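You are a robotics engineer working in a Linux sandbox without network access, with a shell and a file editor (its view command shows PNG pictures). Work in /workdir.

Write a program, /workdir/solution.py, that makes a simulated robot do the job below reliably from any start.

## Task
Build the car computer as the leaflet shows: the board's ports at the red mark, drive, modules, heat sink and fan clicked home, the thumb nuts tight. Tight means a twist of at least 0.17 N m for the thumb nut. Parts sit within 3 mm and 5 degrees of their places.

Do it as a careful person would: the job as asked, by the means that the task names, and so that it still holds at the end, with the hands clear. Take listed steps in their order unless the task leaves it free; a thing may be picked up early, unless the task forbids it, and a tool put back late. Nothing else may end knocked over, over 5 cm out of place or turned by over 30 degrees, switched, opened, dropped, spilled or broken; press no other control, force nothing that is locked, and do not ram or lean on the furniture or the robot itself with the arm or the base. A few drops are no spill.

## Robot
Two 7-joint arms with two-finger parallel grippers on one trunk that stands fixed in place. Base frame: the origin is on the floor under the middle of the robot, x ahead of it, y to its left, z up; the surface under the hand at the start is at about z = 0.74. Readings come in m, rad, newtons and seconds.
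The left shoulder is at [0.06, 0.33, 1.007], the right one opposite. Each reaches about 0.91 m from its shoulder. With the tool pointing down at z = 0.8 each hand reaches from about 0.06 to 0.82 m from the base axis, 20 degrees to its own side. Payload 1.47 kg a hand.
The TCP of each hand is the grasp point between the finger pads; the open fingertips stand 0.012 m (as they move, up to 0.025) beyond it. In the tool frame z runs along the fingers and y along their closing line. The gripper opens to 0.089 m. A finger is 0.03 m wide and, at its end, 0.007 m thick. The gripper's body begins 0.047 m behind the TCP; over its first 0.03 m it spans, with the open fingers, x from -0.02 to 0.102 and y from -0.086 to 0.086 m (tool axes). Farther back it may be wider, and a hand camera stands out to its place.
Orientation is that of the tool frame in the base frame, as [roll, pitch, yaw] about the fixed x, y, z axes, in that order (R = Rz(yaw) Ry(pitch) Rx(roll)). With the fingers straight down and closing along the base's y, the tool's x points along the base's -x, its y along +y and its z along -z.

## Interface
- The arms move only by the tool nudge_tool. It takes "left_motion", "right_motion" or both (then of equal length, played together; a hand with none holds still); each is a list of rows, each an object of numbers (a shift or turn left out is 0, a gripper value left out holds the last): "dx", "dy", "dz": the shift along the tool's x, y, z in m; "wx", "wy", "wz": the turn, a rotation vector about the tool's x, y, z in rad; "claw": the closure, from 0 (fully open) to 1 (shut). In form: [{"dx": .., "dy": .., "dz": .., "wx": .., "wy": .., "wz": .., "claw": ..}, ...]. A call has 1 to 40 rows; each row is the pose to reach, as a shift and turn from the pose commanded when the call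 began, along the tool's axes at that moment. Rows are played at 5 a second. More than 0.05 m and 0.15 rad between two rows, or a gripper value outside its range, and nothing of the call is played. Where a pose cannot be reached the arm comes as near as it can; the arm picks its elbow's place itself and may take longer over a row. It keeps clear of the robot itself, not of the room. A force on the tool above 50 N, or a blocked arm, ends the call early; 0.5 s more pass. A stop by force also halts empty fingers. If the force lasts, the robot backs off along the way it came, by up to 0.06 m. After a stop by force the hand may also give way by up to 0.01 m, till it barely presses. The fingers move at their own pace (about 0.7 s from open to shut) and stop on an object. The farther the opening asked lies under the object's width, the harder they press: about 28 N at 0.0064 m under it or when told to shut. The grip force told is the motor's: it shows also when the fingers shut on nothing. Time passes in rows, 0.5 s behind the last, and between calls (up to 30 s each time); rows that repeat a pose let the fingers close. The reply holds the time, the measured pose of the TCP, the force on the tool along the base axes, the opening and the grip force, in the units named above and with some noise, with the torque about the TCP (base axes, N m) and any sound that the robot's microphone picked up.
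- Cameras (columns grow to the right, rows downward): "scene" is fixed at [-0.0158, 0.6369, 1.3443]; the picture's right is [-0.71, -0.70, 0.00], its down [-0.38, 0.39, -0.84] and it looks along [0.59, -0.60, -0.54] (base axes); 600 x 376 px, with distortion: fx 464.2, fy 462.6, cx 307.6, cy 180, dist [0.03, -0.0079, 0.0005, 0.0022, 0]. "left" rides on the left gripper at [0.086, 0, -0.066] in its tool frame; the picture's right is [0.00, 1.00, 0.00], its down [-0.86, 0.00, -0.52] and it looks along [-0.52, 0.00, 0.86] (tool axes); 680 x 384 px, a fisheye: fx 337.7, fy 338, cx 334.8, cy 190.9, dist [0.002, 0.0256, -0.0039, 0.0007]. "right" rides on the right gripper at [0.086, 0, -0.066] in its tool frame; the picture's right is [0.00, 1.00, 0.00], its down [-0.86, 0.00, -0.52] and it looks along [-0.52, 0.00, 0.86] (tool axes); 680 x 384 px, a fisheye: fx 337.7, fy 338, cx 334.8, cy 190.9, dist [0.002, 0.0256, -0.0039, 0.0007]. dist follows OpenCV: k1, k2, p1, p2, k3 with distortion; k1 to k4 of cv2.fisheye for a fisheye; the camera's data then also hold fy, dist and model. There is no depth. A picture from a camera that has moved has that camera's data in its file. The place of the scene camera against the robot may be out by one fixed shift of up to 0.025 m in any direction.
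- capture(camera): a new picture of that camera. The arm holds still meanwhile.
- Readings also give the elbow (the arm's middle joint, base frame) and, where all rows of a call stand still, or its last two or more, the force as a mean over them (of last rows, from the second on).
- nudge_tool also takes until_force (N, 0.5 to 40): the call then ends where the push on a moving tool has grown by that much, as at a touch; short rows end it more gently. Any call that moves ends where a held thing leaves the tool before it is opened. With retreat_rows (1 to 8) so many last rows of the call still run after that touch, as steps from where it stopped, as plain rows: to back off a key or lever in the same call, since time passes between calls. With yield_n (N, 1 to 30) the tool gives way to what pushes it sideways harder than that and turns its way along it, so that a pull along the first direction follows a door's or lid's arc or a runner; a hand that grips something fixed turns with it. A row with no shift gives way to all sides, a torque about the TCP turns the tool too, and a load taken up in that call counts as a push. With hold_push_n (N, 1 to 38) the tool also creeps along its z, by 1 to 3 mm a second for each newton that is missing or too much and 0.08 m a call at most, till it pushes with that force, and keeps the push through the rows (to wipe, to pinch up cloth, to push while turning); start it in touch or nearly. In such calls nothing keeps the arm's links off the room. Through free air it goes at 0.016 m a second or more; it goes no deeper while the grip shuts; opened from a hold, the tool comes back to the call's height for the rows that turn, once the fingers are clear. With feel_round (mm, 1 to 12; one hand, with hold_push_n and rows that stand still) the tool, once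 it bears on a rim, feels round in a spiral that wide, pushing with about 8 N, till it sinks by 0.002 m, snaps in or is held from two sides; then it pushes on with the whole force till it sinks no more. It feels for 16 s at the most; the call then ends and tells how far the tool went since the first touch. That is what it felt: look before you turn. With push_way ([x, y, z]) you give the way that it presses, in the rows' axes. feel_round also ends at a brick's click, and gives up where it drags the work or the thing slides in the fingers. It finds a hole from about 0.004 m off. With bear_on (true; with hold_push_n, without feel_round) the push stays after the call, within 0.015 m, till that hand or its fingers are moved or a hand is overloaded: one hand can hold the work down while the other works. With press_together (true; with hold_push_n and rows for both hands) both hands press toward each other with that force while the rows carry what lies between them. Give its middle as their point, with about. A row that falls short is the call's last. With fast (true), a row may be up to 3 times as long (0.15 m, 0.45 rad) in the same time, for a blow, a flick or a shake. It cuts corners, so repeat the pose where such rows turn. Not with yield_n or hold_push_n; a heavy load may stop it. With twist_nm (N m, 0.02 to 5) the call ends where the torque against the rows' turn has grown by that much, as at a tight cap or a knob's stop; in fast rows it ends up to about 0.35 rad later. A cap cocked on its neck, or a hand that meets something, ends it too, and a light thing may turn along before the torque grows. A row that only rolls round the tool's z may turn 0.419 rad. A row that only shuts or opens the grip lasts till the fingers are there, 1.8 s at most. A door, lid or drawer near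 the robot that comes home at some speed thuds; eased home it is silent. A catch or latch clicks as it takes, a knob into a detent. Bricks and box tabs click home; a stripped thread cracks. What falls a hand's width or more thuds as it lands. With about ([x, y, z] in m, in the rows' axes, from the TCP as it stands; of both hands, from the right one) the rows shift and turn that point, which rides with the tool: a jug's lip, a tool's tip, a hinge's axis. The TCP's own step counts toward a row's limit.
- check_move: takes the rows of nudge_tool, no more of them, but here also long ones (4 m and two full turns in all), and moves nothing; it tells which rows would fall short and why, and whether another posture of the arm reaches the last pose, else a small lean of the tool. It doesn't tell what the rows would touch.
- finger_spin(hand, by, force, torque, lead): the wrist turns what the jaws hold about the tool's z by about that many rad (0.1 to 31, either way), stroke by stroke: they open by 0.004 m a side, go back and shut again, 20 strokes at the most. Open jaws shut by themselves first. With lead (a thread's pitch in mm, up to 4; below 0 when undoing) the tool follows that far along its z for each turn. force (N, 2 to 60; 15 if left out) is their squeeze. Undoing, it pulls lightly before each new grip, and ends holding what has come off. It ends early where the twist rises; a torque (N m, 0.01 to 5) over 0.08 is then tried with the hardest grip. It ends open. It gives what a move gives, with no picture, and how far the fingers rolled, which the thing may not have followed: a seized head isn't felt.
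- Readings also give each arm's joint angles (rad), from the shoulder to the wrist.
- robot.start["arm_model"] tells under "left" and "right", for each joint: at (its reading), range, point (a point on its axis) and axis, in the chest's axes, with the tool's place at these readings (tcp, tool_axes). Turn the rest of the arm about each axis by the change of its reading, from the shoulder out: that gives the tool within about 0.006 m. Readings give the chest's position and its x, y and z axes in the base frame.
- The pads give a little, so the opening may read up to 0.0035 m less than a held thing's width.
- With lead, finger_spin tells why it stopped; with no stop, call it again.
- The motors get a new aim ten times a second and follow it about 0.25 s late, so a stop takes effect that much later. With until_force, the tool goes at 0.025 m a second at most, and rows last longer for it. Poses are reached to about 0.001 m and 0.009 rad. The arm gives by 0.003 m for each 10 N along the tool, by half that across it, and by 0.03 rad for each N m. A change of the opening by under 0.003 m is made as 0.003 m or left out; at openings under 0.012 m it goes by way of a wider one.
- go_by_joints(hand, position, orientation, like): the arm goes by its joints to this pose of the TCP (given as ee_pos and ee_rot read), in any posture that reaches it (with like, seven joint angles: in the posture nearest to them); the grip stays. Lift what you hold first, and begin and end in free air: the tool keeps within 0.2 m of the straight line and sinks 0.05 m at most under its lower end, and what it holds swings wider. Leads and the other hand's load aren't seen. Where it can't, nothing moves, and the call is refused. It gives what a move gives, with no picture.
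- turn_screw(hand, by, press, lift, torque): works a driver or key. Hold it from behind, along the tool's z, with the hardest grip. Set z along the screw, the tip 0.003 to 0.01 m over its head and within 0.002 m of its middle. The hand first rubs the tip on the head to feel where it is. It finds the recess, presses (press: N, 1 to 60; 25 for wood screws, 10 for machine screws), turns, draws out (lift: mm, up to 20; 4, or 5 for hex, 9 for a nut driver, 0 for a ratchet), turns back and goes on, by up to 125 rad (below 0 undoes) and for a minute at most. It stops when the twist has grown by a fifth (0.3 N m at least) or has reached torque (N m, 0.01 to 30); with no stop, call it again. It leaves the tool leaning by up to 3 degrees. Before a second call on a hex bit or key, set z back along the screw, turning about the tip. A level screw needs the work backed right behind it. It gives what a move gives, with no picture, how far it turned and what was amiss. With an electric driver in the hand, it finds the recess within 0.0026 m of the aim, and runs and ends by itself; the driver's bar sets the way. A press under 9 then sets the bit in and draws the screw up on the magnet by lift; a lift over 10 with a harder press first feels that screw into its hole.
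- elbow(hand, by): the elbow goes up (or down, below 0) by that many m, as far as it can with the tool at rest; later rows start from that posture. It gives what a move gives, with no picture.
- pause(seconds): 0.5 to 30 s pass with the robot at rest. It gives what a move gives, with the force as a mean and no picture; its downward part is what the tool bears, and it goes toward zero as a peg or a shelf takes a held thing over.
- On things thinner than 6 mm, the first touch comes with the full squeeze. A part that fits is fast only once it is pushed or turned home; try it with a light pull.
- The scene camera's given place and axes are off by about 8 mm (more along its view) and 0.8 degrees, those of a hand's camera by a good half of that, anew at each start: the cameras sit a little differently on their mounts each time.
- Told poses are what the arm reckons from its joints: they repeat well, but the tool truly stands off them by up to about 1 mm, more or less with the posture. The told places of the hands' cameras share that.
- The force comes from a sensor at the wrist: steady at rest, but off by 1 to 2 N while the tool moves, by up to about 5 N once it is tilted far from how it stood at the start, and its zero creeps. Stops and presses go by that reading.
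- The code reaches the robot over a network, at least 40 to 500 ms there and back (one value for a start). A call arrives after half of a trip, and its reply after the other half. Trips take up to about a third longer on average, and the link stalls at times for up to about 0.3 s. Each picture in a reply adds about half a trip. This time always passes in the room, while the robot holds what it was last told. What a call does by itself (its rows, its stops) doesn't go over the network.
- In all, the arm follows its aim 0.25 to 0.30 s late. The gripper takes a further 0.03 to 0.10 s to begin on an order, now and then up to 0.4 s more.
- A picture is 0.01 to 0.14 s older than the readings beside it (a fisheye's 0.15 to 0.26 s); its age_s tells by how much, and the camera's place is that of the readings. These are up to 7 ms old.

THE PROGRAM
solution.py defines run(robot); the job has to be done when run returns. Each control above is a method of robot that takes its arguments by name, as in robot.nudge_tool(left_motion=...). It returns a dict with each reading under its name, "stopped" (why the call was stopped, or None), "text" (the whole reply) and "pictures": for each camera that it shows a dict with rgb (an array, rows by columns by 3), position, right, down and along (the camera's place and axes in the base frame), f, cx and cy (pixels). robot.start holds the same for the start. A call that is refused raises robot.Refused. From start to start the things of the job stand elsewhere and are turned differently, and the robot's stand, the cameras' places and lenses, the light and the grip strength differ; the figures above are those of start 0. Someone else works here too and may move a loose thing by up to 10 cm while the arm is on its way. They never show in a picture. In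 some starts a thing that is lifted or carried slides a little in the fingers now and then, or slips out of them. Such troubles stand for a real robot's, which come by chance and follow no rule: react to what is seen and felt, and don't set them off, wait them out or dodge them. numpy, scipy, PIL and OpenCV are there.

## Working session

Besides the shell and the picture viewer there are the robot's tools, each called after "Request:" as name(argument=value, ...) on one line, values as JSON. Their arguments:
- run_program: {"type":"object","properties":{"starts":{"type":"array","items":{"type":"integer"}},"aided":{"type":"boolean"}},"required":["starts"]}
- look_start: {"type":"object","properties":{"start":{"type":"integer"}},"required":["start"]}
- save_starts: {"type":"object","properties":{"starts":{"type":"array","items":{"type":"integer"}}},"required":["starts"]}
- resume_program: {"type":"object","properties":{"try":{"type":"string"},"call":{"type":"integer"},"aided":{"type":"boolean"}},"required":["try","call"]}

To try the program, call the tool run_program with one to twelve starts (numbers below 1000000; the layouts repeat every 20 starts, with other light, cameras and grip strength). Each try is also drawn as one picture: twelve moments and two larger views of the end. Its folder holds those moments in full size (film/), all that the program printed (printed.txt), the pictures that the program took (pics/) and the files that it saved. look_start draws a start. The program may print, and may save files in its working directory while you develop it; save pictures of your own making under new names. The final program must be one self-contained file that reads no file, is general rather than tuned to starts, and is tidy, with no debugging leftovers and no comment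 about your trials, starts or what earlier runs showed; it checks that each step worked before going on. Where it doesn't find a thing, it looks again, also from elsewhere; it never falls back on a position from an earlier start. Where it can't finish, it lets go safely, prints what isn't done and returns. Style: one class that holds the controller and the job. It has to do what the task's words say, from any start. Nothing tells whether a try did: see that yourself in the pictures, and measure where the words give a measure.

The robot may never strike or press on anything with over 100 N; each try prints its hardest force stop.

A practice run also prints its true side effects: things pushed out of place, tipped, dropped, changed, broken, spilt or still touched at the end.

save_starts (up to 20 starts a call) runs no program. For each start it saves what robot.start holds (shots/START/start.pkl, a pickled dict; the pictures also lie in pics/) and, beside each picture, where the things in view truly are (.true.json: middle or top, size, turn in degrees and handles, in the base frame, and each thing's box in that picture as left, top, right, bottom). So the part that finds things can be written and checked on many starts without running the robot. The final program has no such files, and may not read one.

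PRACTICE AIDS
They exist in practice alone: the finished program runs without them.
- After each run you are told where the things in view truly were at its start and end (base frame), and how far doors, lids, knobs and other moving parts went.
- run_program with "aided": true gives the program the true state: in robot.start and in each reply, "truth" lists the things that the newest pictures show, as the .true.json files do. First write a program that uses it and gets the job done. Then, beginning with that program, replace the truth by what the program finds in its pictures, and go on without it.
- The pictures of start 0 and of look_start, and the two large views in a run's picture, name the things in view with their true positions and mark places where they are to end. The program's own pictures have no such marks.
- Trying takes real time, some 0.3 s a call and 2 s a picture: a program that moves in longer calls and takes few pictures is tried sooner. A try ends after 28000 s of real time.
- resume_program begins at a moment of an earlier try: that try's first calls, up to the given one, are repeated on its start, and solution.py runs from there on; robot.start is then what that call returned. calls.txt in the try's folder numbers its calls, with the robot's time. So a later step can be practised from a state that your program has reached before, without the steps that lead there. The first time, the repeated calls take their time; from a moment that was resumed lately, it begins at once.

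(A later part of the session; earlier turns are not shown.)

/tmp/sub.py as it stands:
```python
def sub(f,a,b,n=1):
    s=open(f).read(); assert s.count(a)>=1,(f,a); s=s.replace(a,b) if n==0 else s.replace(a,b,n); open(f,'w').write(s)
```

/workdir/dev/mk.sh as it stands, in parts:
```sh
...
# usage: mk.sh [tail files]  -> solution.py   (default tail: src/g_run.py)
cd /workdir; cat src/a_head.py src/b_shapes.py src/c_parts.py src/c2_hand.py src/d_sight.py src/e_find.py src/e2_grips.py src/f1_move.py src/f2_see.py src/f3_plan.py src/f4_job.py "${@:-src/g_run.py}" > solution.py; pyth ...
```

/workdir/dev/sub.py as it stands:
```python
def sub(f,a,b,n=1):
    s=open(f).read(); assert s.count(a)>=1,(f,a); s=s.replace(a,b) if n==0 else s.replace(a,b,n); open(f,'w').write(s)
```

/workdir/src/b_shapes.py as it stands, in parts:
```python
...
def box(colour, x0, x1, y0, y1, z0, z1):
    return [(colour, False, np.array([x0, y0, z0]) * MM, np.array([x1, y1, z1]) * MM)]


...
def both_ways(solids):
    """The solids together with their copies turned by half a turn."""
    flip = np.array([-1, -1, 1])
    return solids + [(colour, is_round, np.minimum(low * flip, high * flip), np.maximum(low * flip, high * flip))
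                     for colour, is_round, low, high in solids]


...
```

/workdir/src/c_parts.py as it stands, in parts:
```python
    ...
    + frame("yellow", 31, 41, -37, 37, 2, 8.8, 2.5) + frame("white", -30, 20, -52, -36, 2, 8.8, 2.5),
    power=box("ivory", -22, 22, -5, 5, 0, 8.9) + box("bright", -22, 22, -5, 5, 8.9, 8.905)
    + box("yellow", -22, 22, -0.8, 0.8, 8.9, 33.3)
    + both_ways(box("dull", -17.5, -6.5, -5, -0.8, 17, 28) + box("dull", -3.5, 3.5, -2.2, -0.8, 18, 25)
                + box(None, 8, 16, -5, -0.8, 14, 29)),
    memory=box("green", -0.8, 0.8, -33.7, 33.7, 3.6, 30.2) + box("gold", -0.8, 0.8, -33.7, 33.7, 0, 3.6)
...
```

View /workdir/pics/m.png

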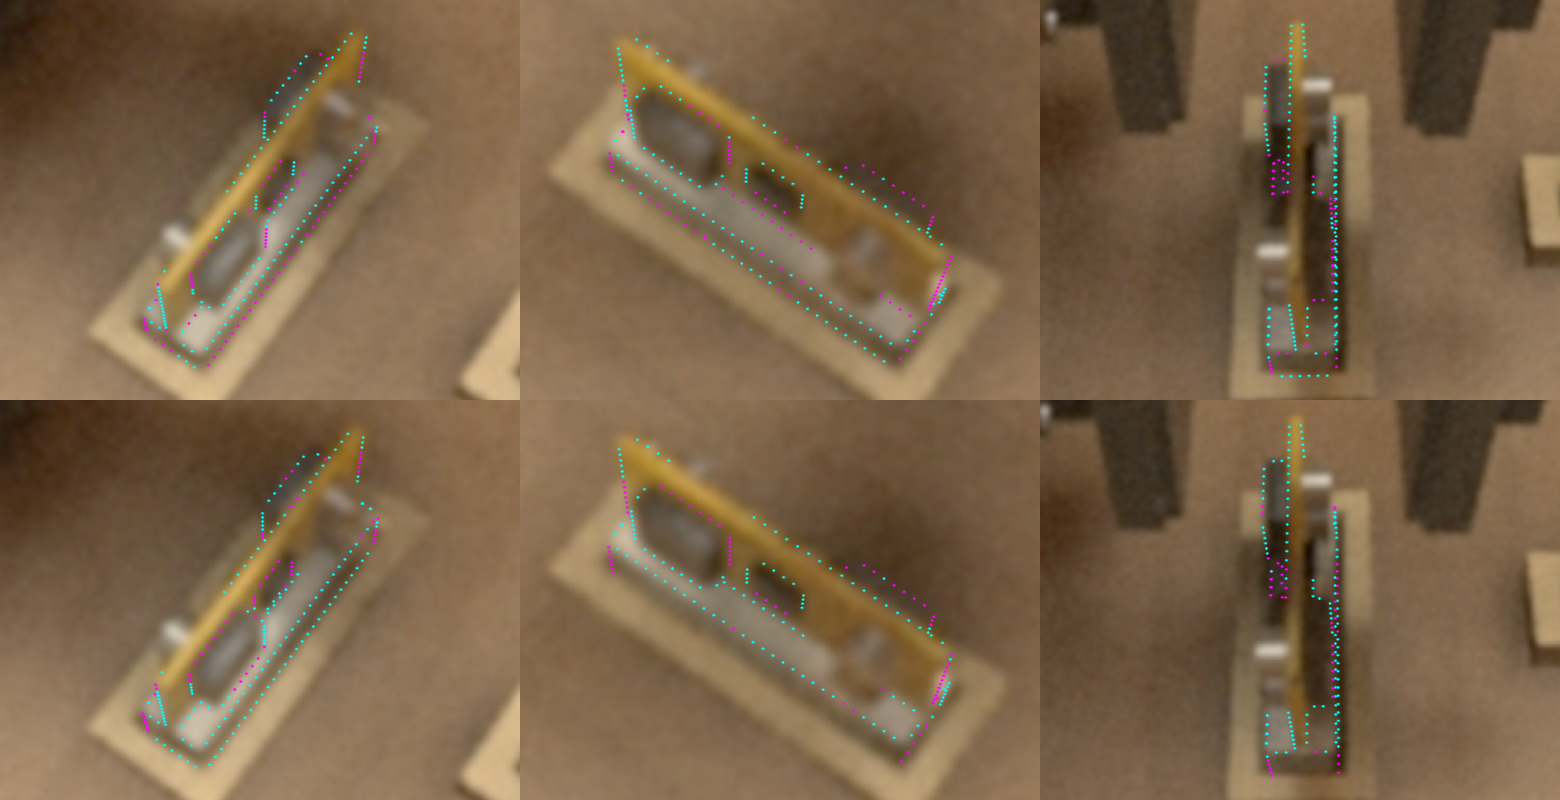

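```bash
cd /workdir && python3 - <<'E'
exec(open('dev/sub.py').read())
sub('src/c_parts.py','''    power=box("ivory", -22, 22, -5, 5, 0, 8.9) + box("bright", -22, 22, -5, 5, 8.9, 8.905)
    + box("yellow", -22, 22, -0.8, 0.8, 8.9, 33.3)
    + both_ways(box("dull", -17.5, -6.5, -5, -0.8, 17, 28) + box("dull", -3.5, 3.5, -2.2, -0.8, 18, 25)
                + box(None, 8, 16, -5, -0.8, 14, 29)),''','''    power=box("ivory", -22, 22, -5, 5, 0, 11.9) + box("bright", -22, 22, -5, 5, 11.9, 11.905)
    + box("yellow", -22, 22, -0.8, 0.8, 11.9, 33)
    + both_ways(box("dull", -17.5, -6.5, -4.8, -0.8, 17.8, 28.8) + box("dull", -3.2, 3.8, -2, -0.8, 19.3, 26.3)
                + box(None, 8, 16, -5, -0.8, 13, 31)),''')
E
export OMP_NUM_THREADS=1; (python3 dev/t7.py 20,21,22,23,24,26 power > /tmp/a.txt 2>&1 & python3 dev/t7.py 27,28,30,32,34 power > /tmp/b.txt 2>&1; wait); cat /tmp/a.txt /tmp/b.txt | paste - -
```

```text
== 20	power 2s 0.55(0.77) [0 0 1] y0 t0/0
== 21	power 2s 0.45(0.70) [1 0 1] y0 t0/0 | 0.23(0.41) [ 90 145   1] y-61 t0/0
== 22	power 3s 0.43(0.69) [0 2 8] y-1 t0/0 | 0.23(0.42) [139 187 -19] y-78 t90/0
== 23	power 2s 0.68(0.88) [-1  0  1] y-0 t90/91
== 24	power 2s 0.49(0.72) [0 0 1] y-0 t0/0
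== 26	power 2s 0.50(0.71) [ 0 -1  1] y-0 t0/0
== 27	power 3s 0.48(0.77) [0 0 1] y0 t0/0 | 0.26(0.59) [ 90 183  10] y-50 t0/0
== 28	power 2s 0.57(0.77) [ 0 -1  1] y0 t0/0
== 30	power 2s 0.43(0.68) [1 1 1] y0 t0/0
== 32	power 2s 0.50(0.80) [2 2 1] y-0 t0/0
== 34	power 2s 0.51(0.68) [0 1 7] y0 t90/91 | 0.26(0.47) [ 50 129   2] y73 t7/91
```

```bash
cd /workdir && cat dev/exp4.py dev/e.py; cat runs/013_start27/dev.txt runs/012_start27/dev.txt | cut -c1-330; grep -n "finger_spin" runs/009_start5/calls.txt | head; grep -i -n "spin\|rolled\|nut" runs/009_start5/printed.txt | head -30 | cut -c1-300
```

```text
def run(robot):
    global LOG
    import sys; LOG=sys.stdout
    s=revive(robot); h='left'; load=s.held(h); base=next(t for t in s.things if t.kind=='board'); seat=shift(.036,0,.002)
    seat=min(alike('memory',seat),key=lambda p:np.abs(invert(s.place_of(base)@p)@s.place_of(load)-np.eye(4))[:3,:3].sum()); s.cur=(load,base,seat); s.tag='x'
    s.aim(h,base)
    def feel(r,f):
        s.play(h,[{}]*3,hold_push_n=f,feel_round=r); s.where('feel',h)
    def touch(x,y):
        s.settle(h,s.place_of(base)@seat@shift(x*MM,y*MM,.0093)@invert(load.at)); s.where('start',h)
        s.move(h,shift(z=-0.012)@s.tool(h),0.003,until_force=3.5,yield_n=2); s.where('touch',h)
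    exec(EXP)
    s.push(h,1); s.aim(h,base); s.let_go(h,0.012); print([(t["centre"],t["yaw"],t["tilt"]) for t in robot.capture(camera=h).get("truth",[]) if t["name"] in("memory module","main board","computer chassis")])
EXP="s.settle(h,s.place_of(base)@seat@shift(2*MM,-3.5*MM,.011)@invert(load.at)); s.where(0,h); feel(5,26)"
558:558 667.6 s finger_spin
561:561 729.9 s finger_spin
564:564 791.0 s finger_spin
567:567 815.6 s finger_spin
596:596 869.5 s finger_spin
599:599 931.4 s finger_spin
602:602 992.6 s finger_spin
605:605 1019.3 s finger_spin
57:nut seen [ 0.2  -0.21 -0.46  0.01 -0.01 -0.  ] 0.91 [0.38 0.25 0.58 2.98 2.99 0.01]
60:nut in hand [ 0.69 -0.28  0.44 -0.45 -0.84  0.  ] 0.76 48 [ 0.4   0.23  0.31 19.26 14.39  0.01]
67:  [668] spin: p [562.4   8.1 849.4] F [ 0.  -0.9 -0.4] M [0.14 0.   0.01] w 37.7 g 0 fingers rolled: 6.283 | strokes: 3
69:[{'name': 'thumb nut', 'centre': [0.563, 0.008, 0.829], 'size': [0.025, 0.025, 0.015], 'yaw': 121.0, 'tilt': 0, 'foot_top_z': [0.822, 0.837]}, {'name': 'thumb nut', 'centre': [0.472, -0.149, 0.755], 'size': [0.025, 0.025, 0.015], 'yaw': -90.0, 'tilt': 0, 'foot_top_z': [0.748, 0.763]}, {'name': 't
70:  [730] spin: p [561.9   7.2 845.7] F [ 0.1 -1.2 -0.7] M [0.19 0.02 0.01] w 37.1 g 0 fingers rolled: 16.057 | strokes: 6
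72:[{'name': 'thumb nut', 'centre': [0.563, 0.008, 0.827], 'size': [0.025, 0.025, 0.015], 'yaw': -72.0, 'tilt': 0, 'foot_top_z': [0.819, 0.834]}, {'name': 'thumb nut', 'centre': [0.472, -0.149, 0.755], 'size': [0.025, 0.025, 0.015], 'yaw': -90.0, 'tilt': 0, 'foot_top_z': [0.748, 0.763]}, {'name': 't
73:  [791] spin: p [562.2   7.2 843. ] F [ 0.  -1.2 -0.3] M [ 0.18  0.   -0.01] w 36.0 g 0 fingers rolled: 15.708 | strokes: 6
75:[{'name': 'thumb nut', 'centre': [0.563, 0.007, 0.824], 'size': [0.025, 0.025, 0.015], 'yaw': 109.0, 'tilt': 0, 'foot_top_z': [0.817, 0.832]}, {'name': 'thumb nut', 'centre': [0.472, -0.149, 0.755], 'size': [0.025, 0.025, 0.015], 'yaw': -90.0, 'tilt': 0, 'foot_top_z': [0.748, 0.763]}, {'name': 't
76:  [816] spin: p [562.6   7.5 842.8] F [-0.1 -0.8 -0.1] M [0.14 0.   0.  ] w 36.0 g 0 fingers rolled: 1.466 | strokes: 3 | stopped: the twist at the wrist rose to the torque asked for
78:[{'name': 'thumb nut', 'centre': [0.563, 0.007, 0.824], 'size': [0.025, 0.025, 0.015], 'yaw': 6.0, 'tilt': 0, 'foot_top_z': [0.817, 0.832]}, {'name': 'thumb nut', 'centre': [0.472, -0.149, 0.755], 'size': [0.025, 0.025, 0.015], 'yaw': -90.0, 'tilt': 0, 'foot_top_z': [0.748, 0.763]}, {'name': 'thu
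79:nut seen [ 0.1  -0.37 -0.4   0.   -0.    0.  ] 0.9 [0.38 0.25 0.57 2.98 2.98 0.01]
82:nut in hand [ 0.74  0.26  0.47  0.27 -0.77 -0.  ] 0.71 49 [ 0.41  0.23  0.32 18.59 13.58  0.01]
89:  [870] spin: p [472.5  26.4 850.7] F [-0.2 -0.7 -0.3] M [ 0.13 -0.02  0.01] w 37.7 g 0 fingers rolled: 6.283 | strokes: 3
91:[{'name': 'thumb nut', 'centre': [0.562, 0.007, 0.824], 'size': [0.025, 0.025, 0.015], 'yaw': 5.0, 'tilt': 0, 'foot_top_z': [0.817, 0.832]}, {'name': 'thumb nut', 'centre': [0.473, 0.027, 0.829], 'size': [0.025, 0.025, 0.015], 'yaw': -86.0, 'tilt': 0, 'foot_top_z': [0.822, 0.837]}, {'name': 'thum
92:  [931] spin: p [471.6  26.1 848.4] F [-0.5 -0.9 -0.2] M [ 0.16 -0.08  0.02] w 37.7 g 0 fingers rolled: 16.057 | strokes: 6
94:[{'name': 'thumb nut', 'centre': [0.562, 0.007, 0.824], 'size': [0.025, 0.025, 0.015], 'yaw': 5.0, 'tilt': 0, 'foot_top_z': [0.817, 0.832]}, {'name': 'thumb nut', 'centre': [0.472, 0.027, 0.827], 'size': [0.025, 0.025, 0.015], 'yaw': 85.0, 'tilt': 0, 'foot_top_z': [0.819, 0.834]}, {'name': 'thumb
95:  [993] spin: p [471.   25.5 846.3] F [ 0.  -0.9 -0.7] M [0.15 0.   0.01] w 37.7 g 0 fingers rolled: 15.359 | strokes: 6
97:[{'name': 'thumb nut', 'centre': [0.562, 0.007, 0.824], 'size': [0.025, 0.025, 0.015], 'yaw': 5.0, 'tilt': 0, 'foot_top_z': [0.817, 0.832]}, {'name': 'thumb nut', 'centre': [0.472, 0.026, 0.824], 'size': [0.025, 0.025, 0.015], 'yaw': -75.0, 'tilt': 0, 'foot_top_z': [0.817, 0.832]}, {'name': 'thum
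98:  [1019] spin: p [471.8  26.  845.5] F [-0.1 -1.  -0.7] M [ 0.16 -0.03  0.01] w 36.8 g 0 fingers rolled: 2.077 | strokes: 3 | stopped: the twist at the wrist rose to the torque asked for
100:[{'name': 'thumb nut', 'centre': [0.562, 0.007, 0.824], 'size': [0.025, 0.025, 0.015], 'yaw': 5.0, 'tilt': 0, 'foot_top_z': [0.817, 0.832]}, {'name': 'thumb nut', 'centre': [0.472, 0.026, 0.824], 'size': [0.025, 0.025, 0.015], 'yaw': 125.0, 'tilt': 0, 'foot_top_z': [0.817, 0.832]}, {'name': 'thu
```

```bash
cd /workdir && cat runs/011_start25/dev.txt | cut -c1-200 | head -70; cat runs/011_start29/dev.txt | head; cat dev/t9.py; cat dev/sub.py
```

```text
[  19] calib right 0.87 [531.6  72.8 740.1] [-4.4  4.5 -0.4  0.1  0.5 -0.3]
[  52] calib left 0.88 [531.6  72.7 740. ] [-1.2 -3.9 -1.4  0.3  0.3 -0.4]
[  65]   find board 0.63(0.79)[633 391 766] t0 | rest []
[  65]   find drive 0.74(0.90)[500 438 753] t0 | rest []
[  65]   find fan 0.73(0.78)[489 260 755] t0 | rest [0.73, 0.34, 0.28]
[  65]   find sink 0.61(0.66)[494 340 756] t6 | rest [0.59, 0.25, 0.22]
[  65]   find cover 0.67(0.78)[ 662 -153  768] t0 | rest [0.66, 0.22, 0.15]
[  65]   find spacer 0.86(0.94)[ 554 -238  769] t0 0.83(0.94)[ 568 -155  769] t0 0.80(0.87)[ 530 -201  770] t1 0.80(0.90)[515 -76 769] t0 | rest [0.86, 0.8, 0.31]
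[  65]   find nut 0.88(0.96)[ 409 -307  748] t0 0.87(0.93)[ 389 -225  754] t0 0.80(0.87)[ 471 -149  756] t0 0.69(0.86)[444 -68 756] t0 | rest [0.87, 0.85, 0.79]
[  65]   find memory 0.48(0.65)[639 265 764] t4 | rest [0.47, 0.36, 0.32]
[  65]   find power 0.23(0.47)[562 265 765] t0 | rest [0.22, 0.15]
[  65] ===== drive try 0 call 44
[  65] inspect drive v 14
[  97]   find drive 0.66(0.80)[500 438 753] t0 | rest [0.66, 0.26, 0.25]
[  97] take drive left c0.2 w54 d9 slant 0/0 open 68/68 v16
[ 116]   last 0.74/236 [ 0.6  0.5  0.2 -0.3 -0.2  0. ] w 54.0 held [-0.3  0.   0.7  0.   0.   0. ]
[ 125]   load 0.65/236 [-0.1 -0.1 -0.9 -0.1 -0.2 -0.2] 0.64/236 [-0.4 -0.1 -0.6 -0.  -0.3 -0.2]
[ 125]   base v17 0.84/501 [ 0.2 -0.2  0.4 -0.1 -0.   0. ]
[ 130]   load 0.58/236 [ 0.2 -0.  -0.3 -0.1 -0.1 -0. ] 0.58/236 [ 0.1 -0.  -0.1 -0.  -0.2 -0. ]
[ 130]   base v18 0.76/498 [-0.1  0.  -0.2  0.1 -0.   0. ]
[ 135]     start [-0.8  0.2  8.4  0.   0.3  0.1] F [ 0.1  0.4 -0.6] M [-6.  3.  0.]
[ 136]     down [0.1 0.1 4.  0.2 0.3 0.1] F [ 0.   0.3 -0.2] M [-1.  0. -1.]
[ 139]     ! 84 nudge_tool heard: snap
[ 139]     push 26.0 r0.0 [ 0.3 -0.1 -0.3 -0.   0.1  0.1] F [-2.1  1.  25.3] M [-5.  7.  2.]
[ 141]     push 1.0 r0.0 [ 0.9  2.2 -0.2 -0.   0.1  0.1] F [-0.5  0.3  3. ] M [-2.  2.  0.]
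[ 141]     in [ 0.9  2.2 -0.2 -0.   0.1  0.1] F [-0.5  0.3  3. ] M [-2.  2.  0.]
[ 145]   confirm v19 0.68/236 [ 1.4  1.9  0.  -0.  -0.6 -0. ]
[ 145] ===== board try 0 call 89
[ 145] inspect board v 20
[ 154]   find board 0.61(0.78)[633 391 767] t0 | rest [0.61]
[ 154] take board left c0.1 w18 d10 slant 0/0 open 32/32 v22
[ 171]   last 0.76/637 [ 0.4  0.2 -0.3  0.   0.   0.1] w 17.9 held [-0.6 -0.  -0.2 -0.   0.1 -0. ]
[ 181]   load 0.76/485 [-0.5  0.   0.2  0.  -0.2 -0. ] 0.76/485 [-0.4  0.   0.2 -0.  -0.1 -0. ]
[ 181]   base v23 0.78/276 [ 1.   2.  -0.6  0.   0.   0. ]
[ 183]   load 0.76/485 [-0.1  0.   0.1  0.  -0.  -0. ] 0.76/485 [-0.1 -0.   0.1  0.  -0.  -0. ]
[ 183]   base v24 0.63/271 [ 1.  -0.2  0.   0.  -0.1 -0.2]
[ 188]     start [-0.2 -0.6 61.2 -0.2  0.2  0.5] F [ 0.1  0.  -1.3] M [1. 6. 0.]
[ 190]     down [-0.3 -0.6 59.8 -0.2  0.2  0.4] F [ 0.3 -0.1 -1.2] M [1. 8. 0.]
[ 193]     push 2.5 r0.7 [-0.1 -0.3 48.5 -0.2  0.2  0.4] F [-0.9  0.5 -0.8] M [-5.  4. -4.]
[ 194]     down [-0.5 -0.5 44.6 -0.2  0.3  0.4] F [ 0.   0.5 -0.1] M [-12.  10.  -1.]
[ 199]     push 2.5 r1.4 [ 0.2 -0.2 35.6 -0.1  0.2  0.3] F [-1.   0.4 -1.4] M [ 1. 12. -6.]
[ 202]     down [-0.2  0.   1.  -0.2 -0.   0.4] F [0.1 0.5 0.9] M [ 3.  6. -4.]
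[ 202]     in [-0.2  0.   1.  -0.2 -0.   0.4] F [0.1 0.5 0.9] M [ 3.  6. -4.]
[ 206]   confirm v25 0.72/636 [-0.4 -0.1  1.1 -0.2  0.   0.4]
[ 206] ===== power try 0 call 133
[ 206] inspect power v 26
[ 219]   find power 0.28(0.44)[564 265 775] t8 | rest [0.26, 0.26, 0.25]
[ 219] take power left c0.2 w10 d15 slant 8/0 open 24/24 v28
[ 231]   last 0.25/98 [ 0.5  0.4  0.5 -0.8 -0.   2.2] w 24.3 held 
[ 231] TROUBLE the power has been moved
[ 234] look_round [570.4 260.5 836.8] v 29
[ 250]   chassis [530.1  74.1 740.5] 78.2
[ 250] ===== power try 1 call 162
[ 250] inspect power v 32
[ 264]   find power 0.29(0.47)[563 266 774] t7 | rest [0.28, 0.27, 0.2]
[ 264] take power left c0.2 w10 d15 slant 7/0 open 24/24 v34
[ 285]   last 0.34/98 [ 0.6  0.1  0.6 -0.8  0.1  1.8] w 9.5 held [ 0.3 -0.   0.6 -0.   0.2  0. ]
[ 292]   load 0.49/54 [-1.  -0.1 -1.3  0.  -1.7 -0.1] 0.44/55 [-0.  -0.1 -0.   0.   0.  -0.1]
[ 292]   base v35 0.75/606 [-0.  -0.1  0.6 -0.  -0.1  0.2]
[ 296]   load 0.60/49 [-1.6 -0.1 -0.8  0.1 -2.2 -0.1] 0.52/50 [-0.  -0.1 -0.   0.1  0.  -0.2]
[ 296]   base v36 0.72/499 [ 0.1 -0.4  0.2 -0.   0.  -0. ]
[ 300]     ! 198 nudge_tool heard: snap
[ 301]     start [ 1.  -0.4  8.6 -0.1 -0.  -0. ] F [-2.8  7.3 12.5] M [ 9. 10.  6.]
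[ 302]     down [ 0.8 -0.2  8.7 -0.1 -0.1 -0.1] F [-1.4  0.9  2.8] M [-11.   1.  -2.]
[ 306]     push 2.5 r0.7 [ 0.8 -0.4  8.7  0.1 -0.1 -0. ] F [-2.5  0.6  1.3] M [-6.  5.  2.]
[ 307]     down [ 0.8 -0.4  8.7 -0.1 -0.1 -0.1] F [-0.4  0.3  0.5] M [-9.  4. -5.]
[ 311]     push 2.5 r1.4 [ 0.3 -0.4  9.1 -0.1 -0.  -0. ] F [-0.5  0.7 -0.5] M [-12.  -3.  -1.]
[ 312]     down [ 0.2 -0.4  8.7 -0.1 -0.  -0. ] F [-0.3  0.8  1.1] M [-17.   5.  -6.]
[ 318]     push 2.5 r2.1 [ 0.1 -0.3  9.3 -0.1 -0.1 -0. ] F [ 0.   0.7 -0.6] M [-4.  3.  3.]
[ 319]     down [ 0.1 -0.3  9.  -0.1 -0.1 -0.1] F [-0.3  0.7  0.7] M [-1.  1.  3.]
[   3] END
exec(open('dev/t7.py').read().split("if __name__")[0]); exec(open('dev/fake.py').read())
def scene(n):
    import os
    V,C=prep(n); s=Builder(Fake(n%20)); F=furnish(V,C); s.chassis.at=C; s.room.at=F['room']
    s.mats=[s.add(k,F[k]) for k in ('right_mat','left_mat')]; s.add('leaflet',F['leaflet'])
    W={h:[v for v in V if v.tag=='survey' and v.hand==h] for h in HANDS}
    f=f'/tmp/scene{n}.pkl'
    if os.path.exists(f):
        for k,P in pickle.load(open(f,'rb')): s.add(k,P)
    else:
        t=time.time(); s.find_missing([(W[h],s.region(m.at[:3,3],0.26,0.017)) for h,m in zip(HANDS[::-1],s.mats)])
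        for th in s.loose(['sink']): th.at=fins_along_y(th.at,W['left'])
        pickle.dump([(t.kind,t.at) for t in s.loose()],open(f,'wb')); TT=truth(n)
        if __name__=='__main__' and sys.argv[0].endswith('t9.py'): print(n,'%.0fs'%(time.time()-t),len(s.loose()),' | '.join(th.kind[:3]+' '+err(th.kind,th.at,TT) for th in s.loose()))
    return s
if __name__=='__main__':
    for n in map(int,sys.argv[1].split(',')): scene(n)
def sub(f,a,b,n=1):
    s=open(f).read(); assert s.count(a)>=1,(f,a); s=s.replace(a,b) if n==0 else s.replace(a,b,n); open(f,'w').write(s)
```

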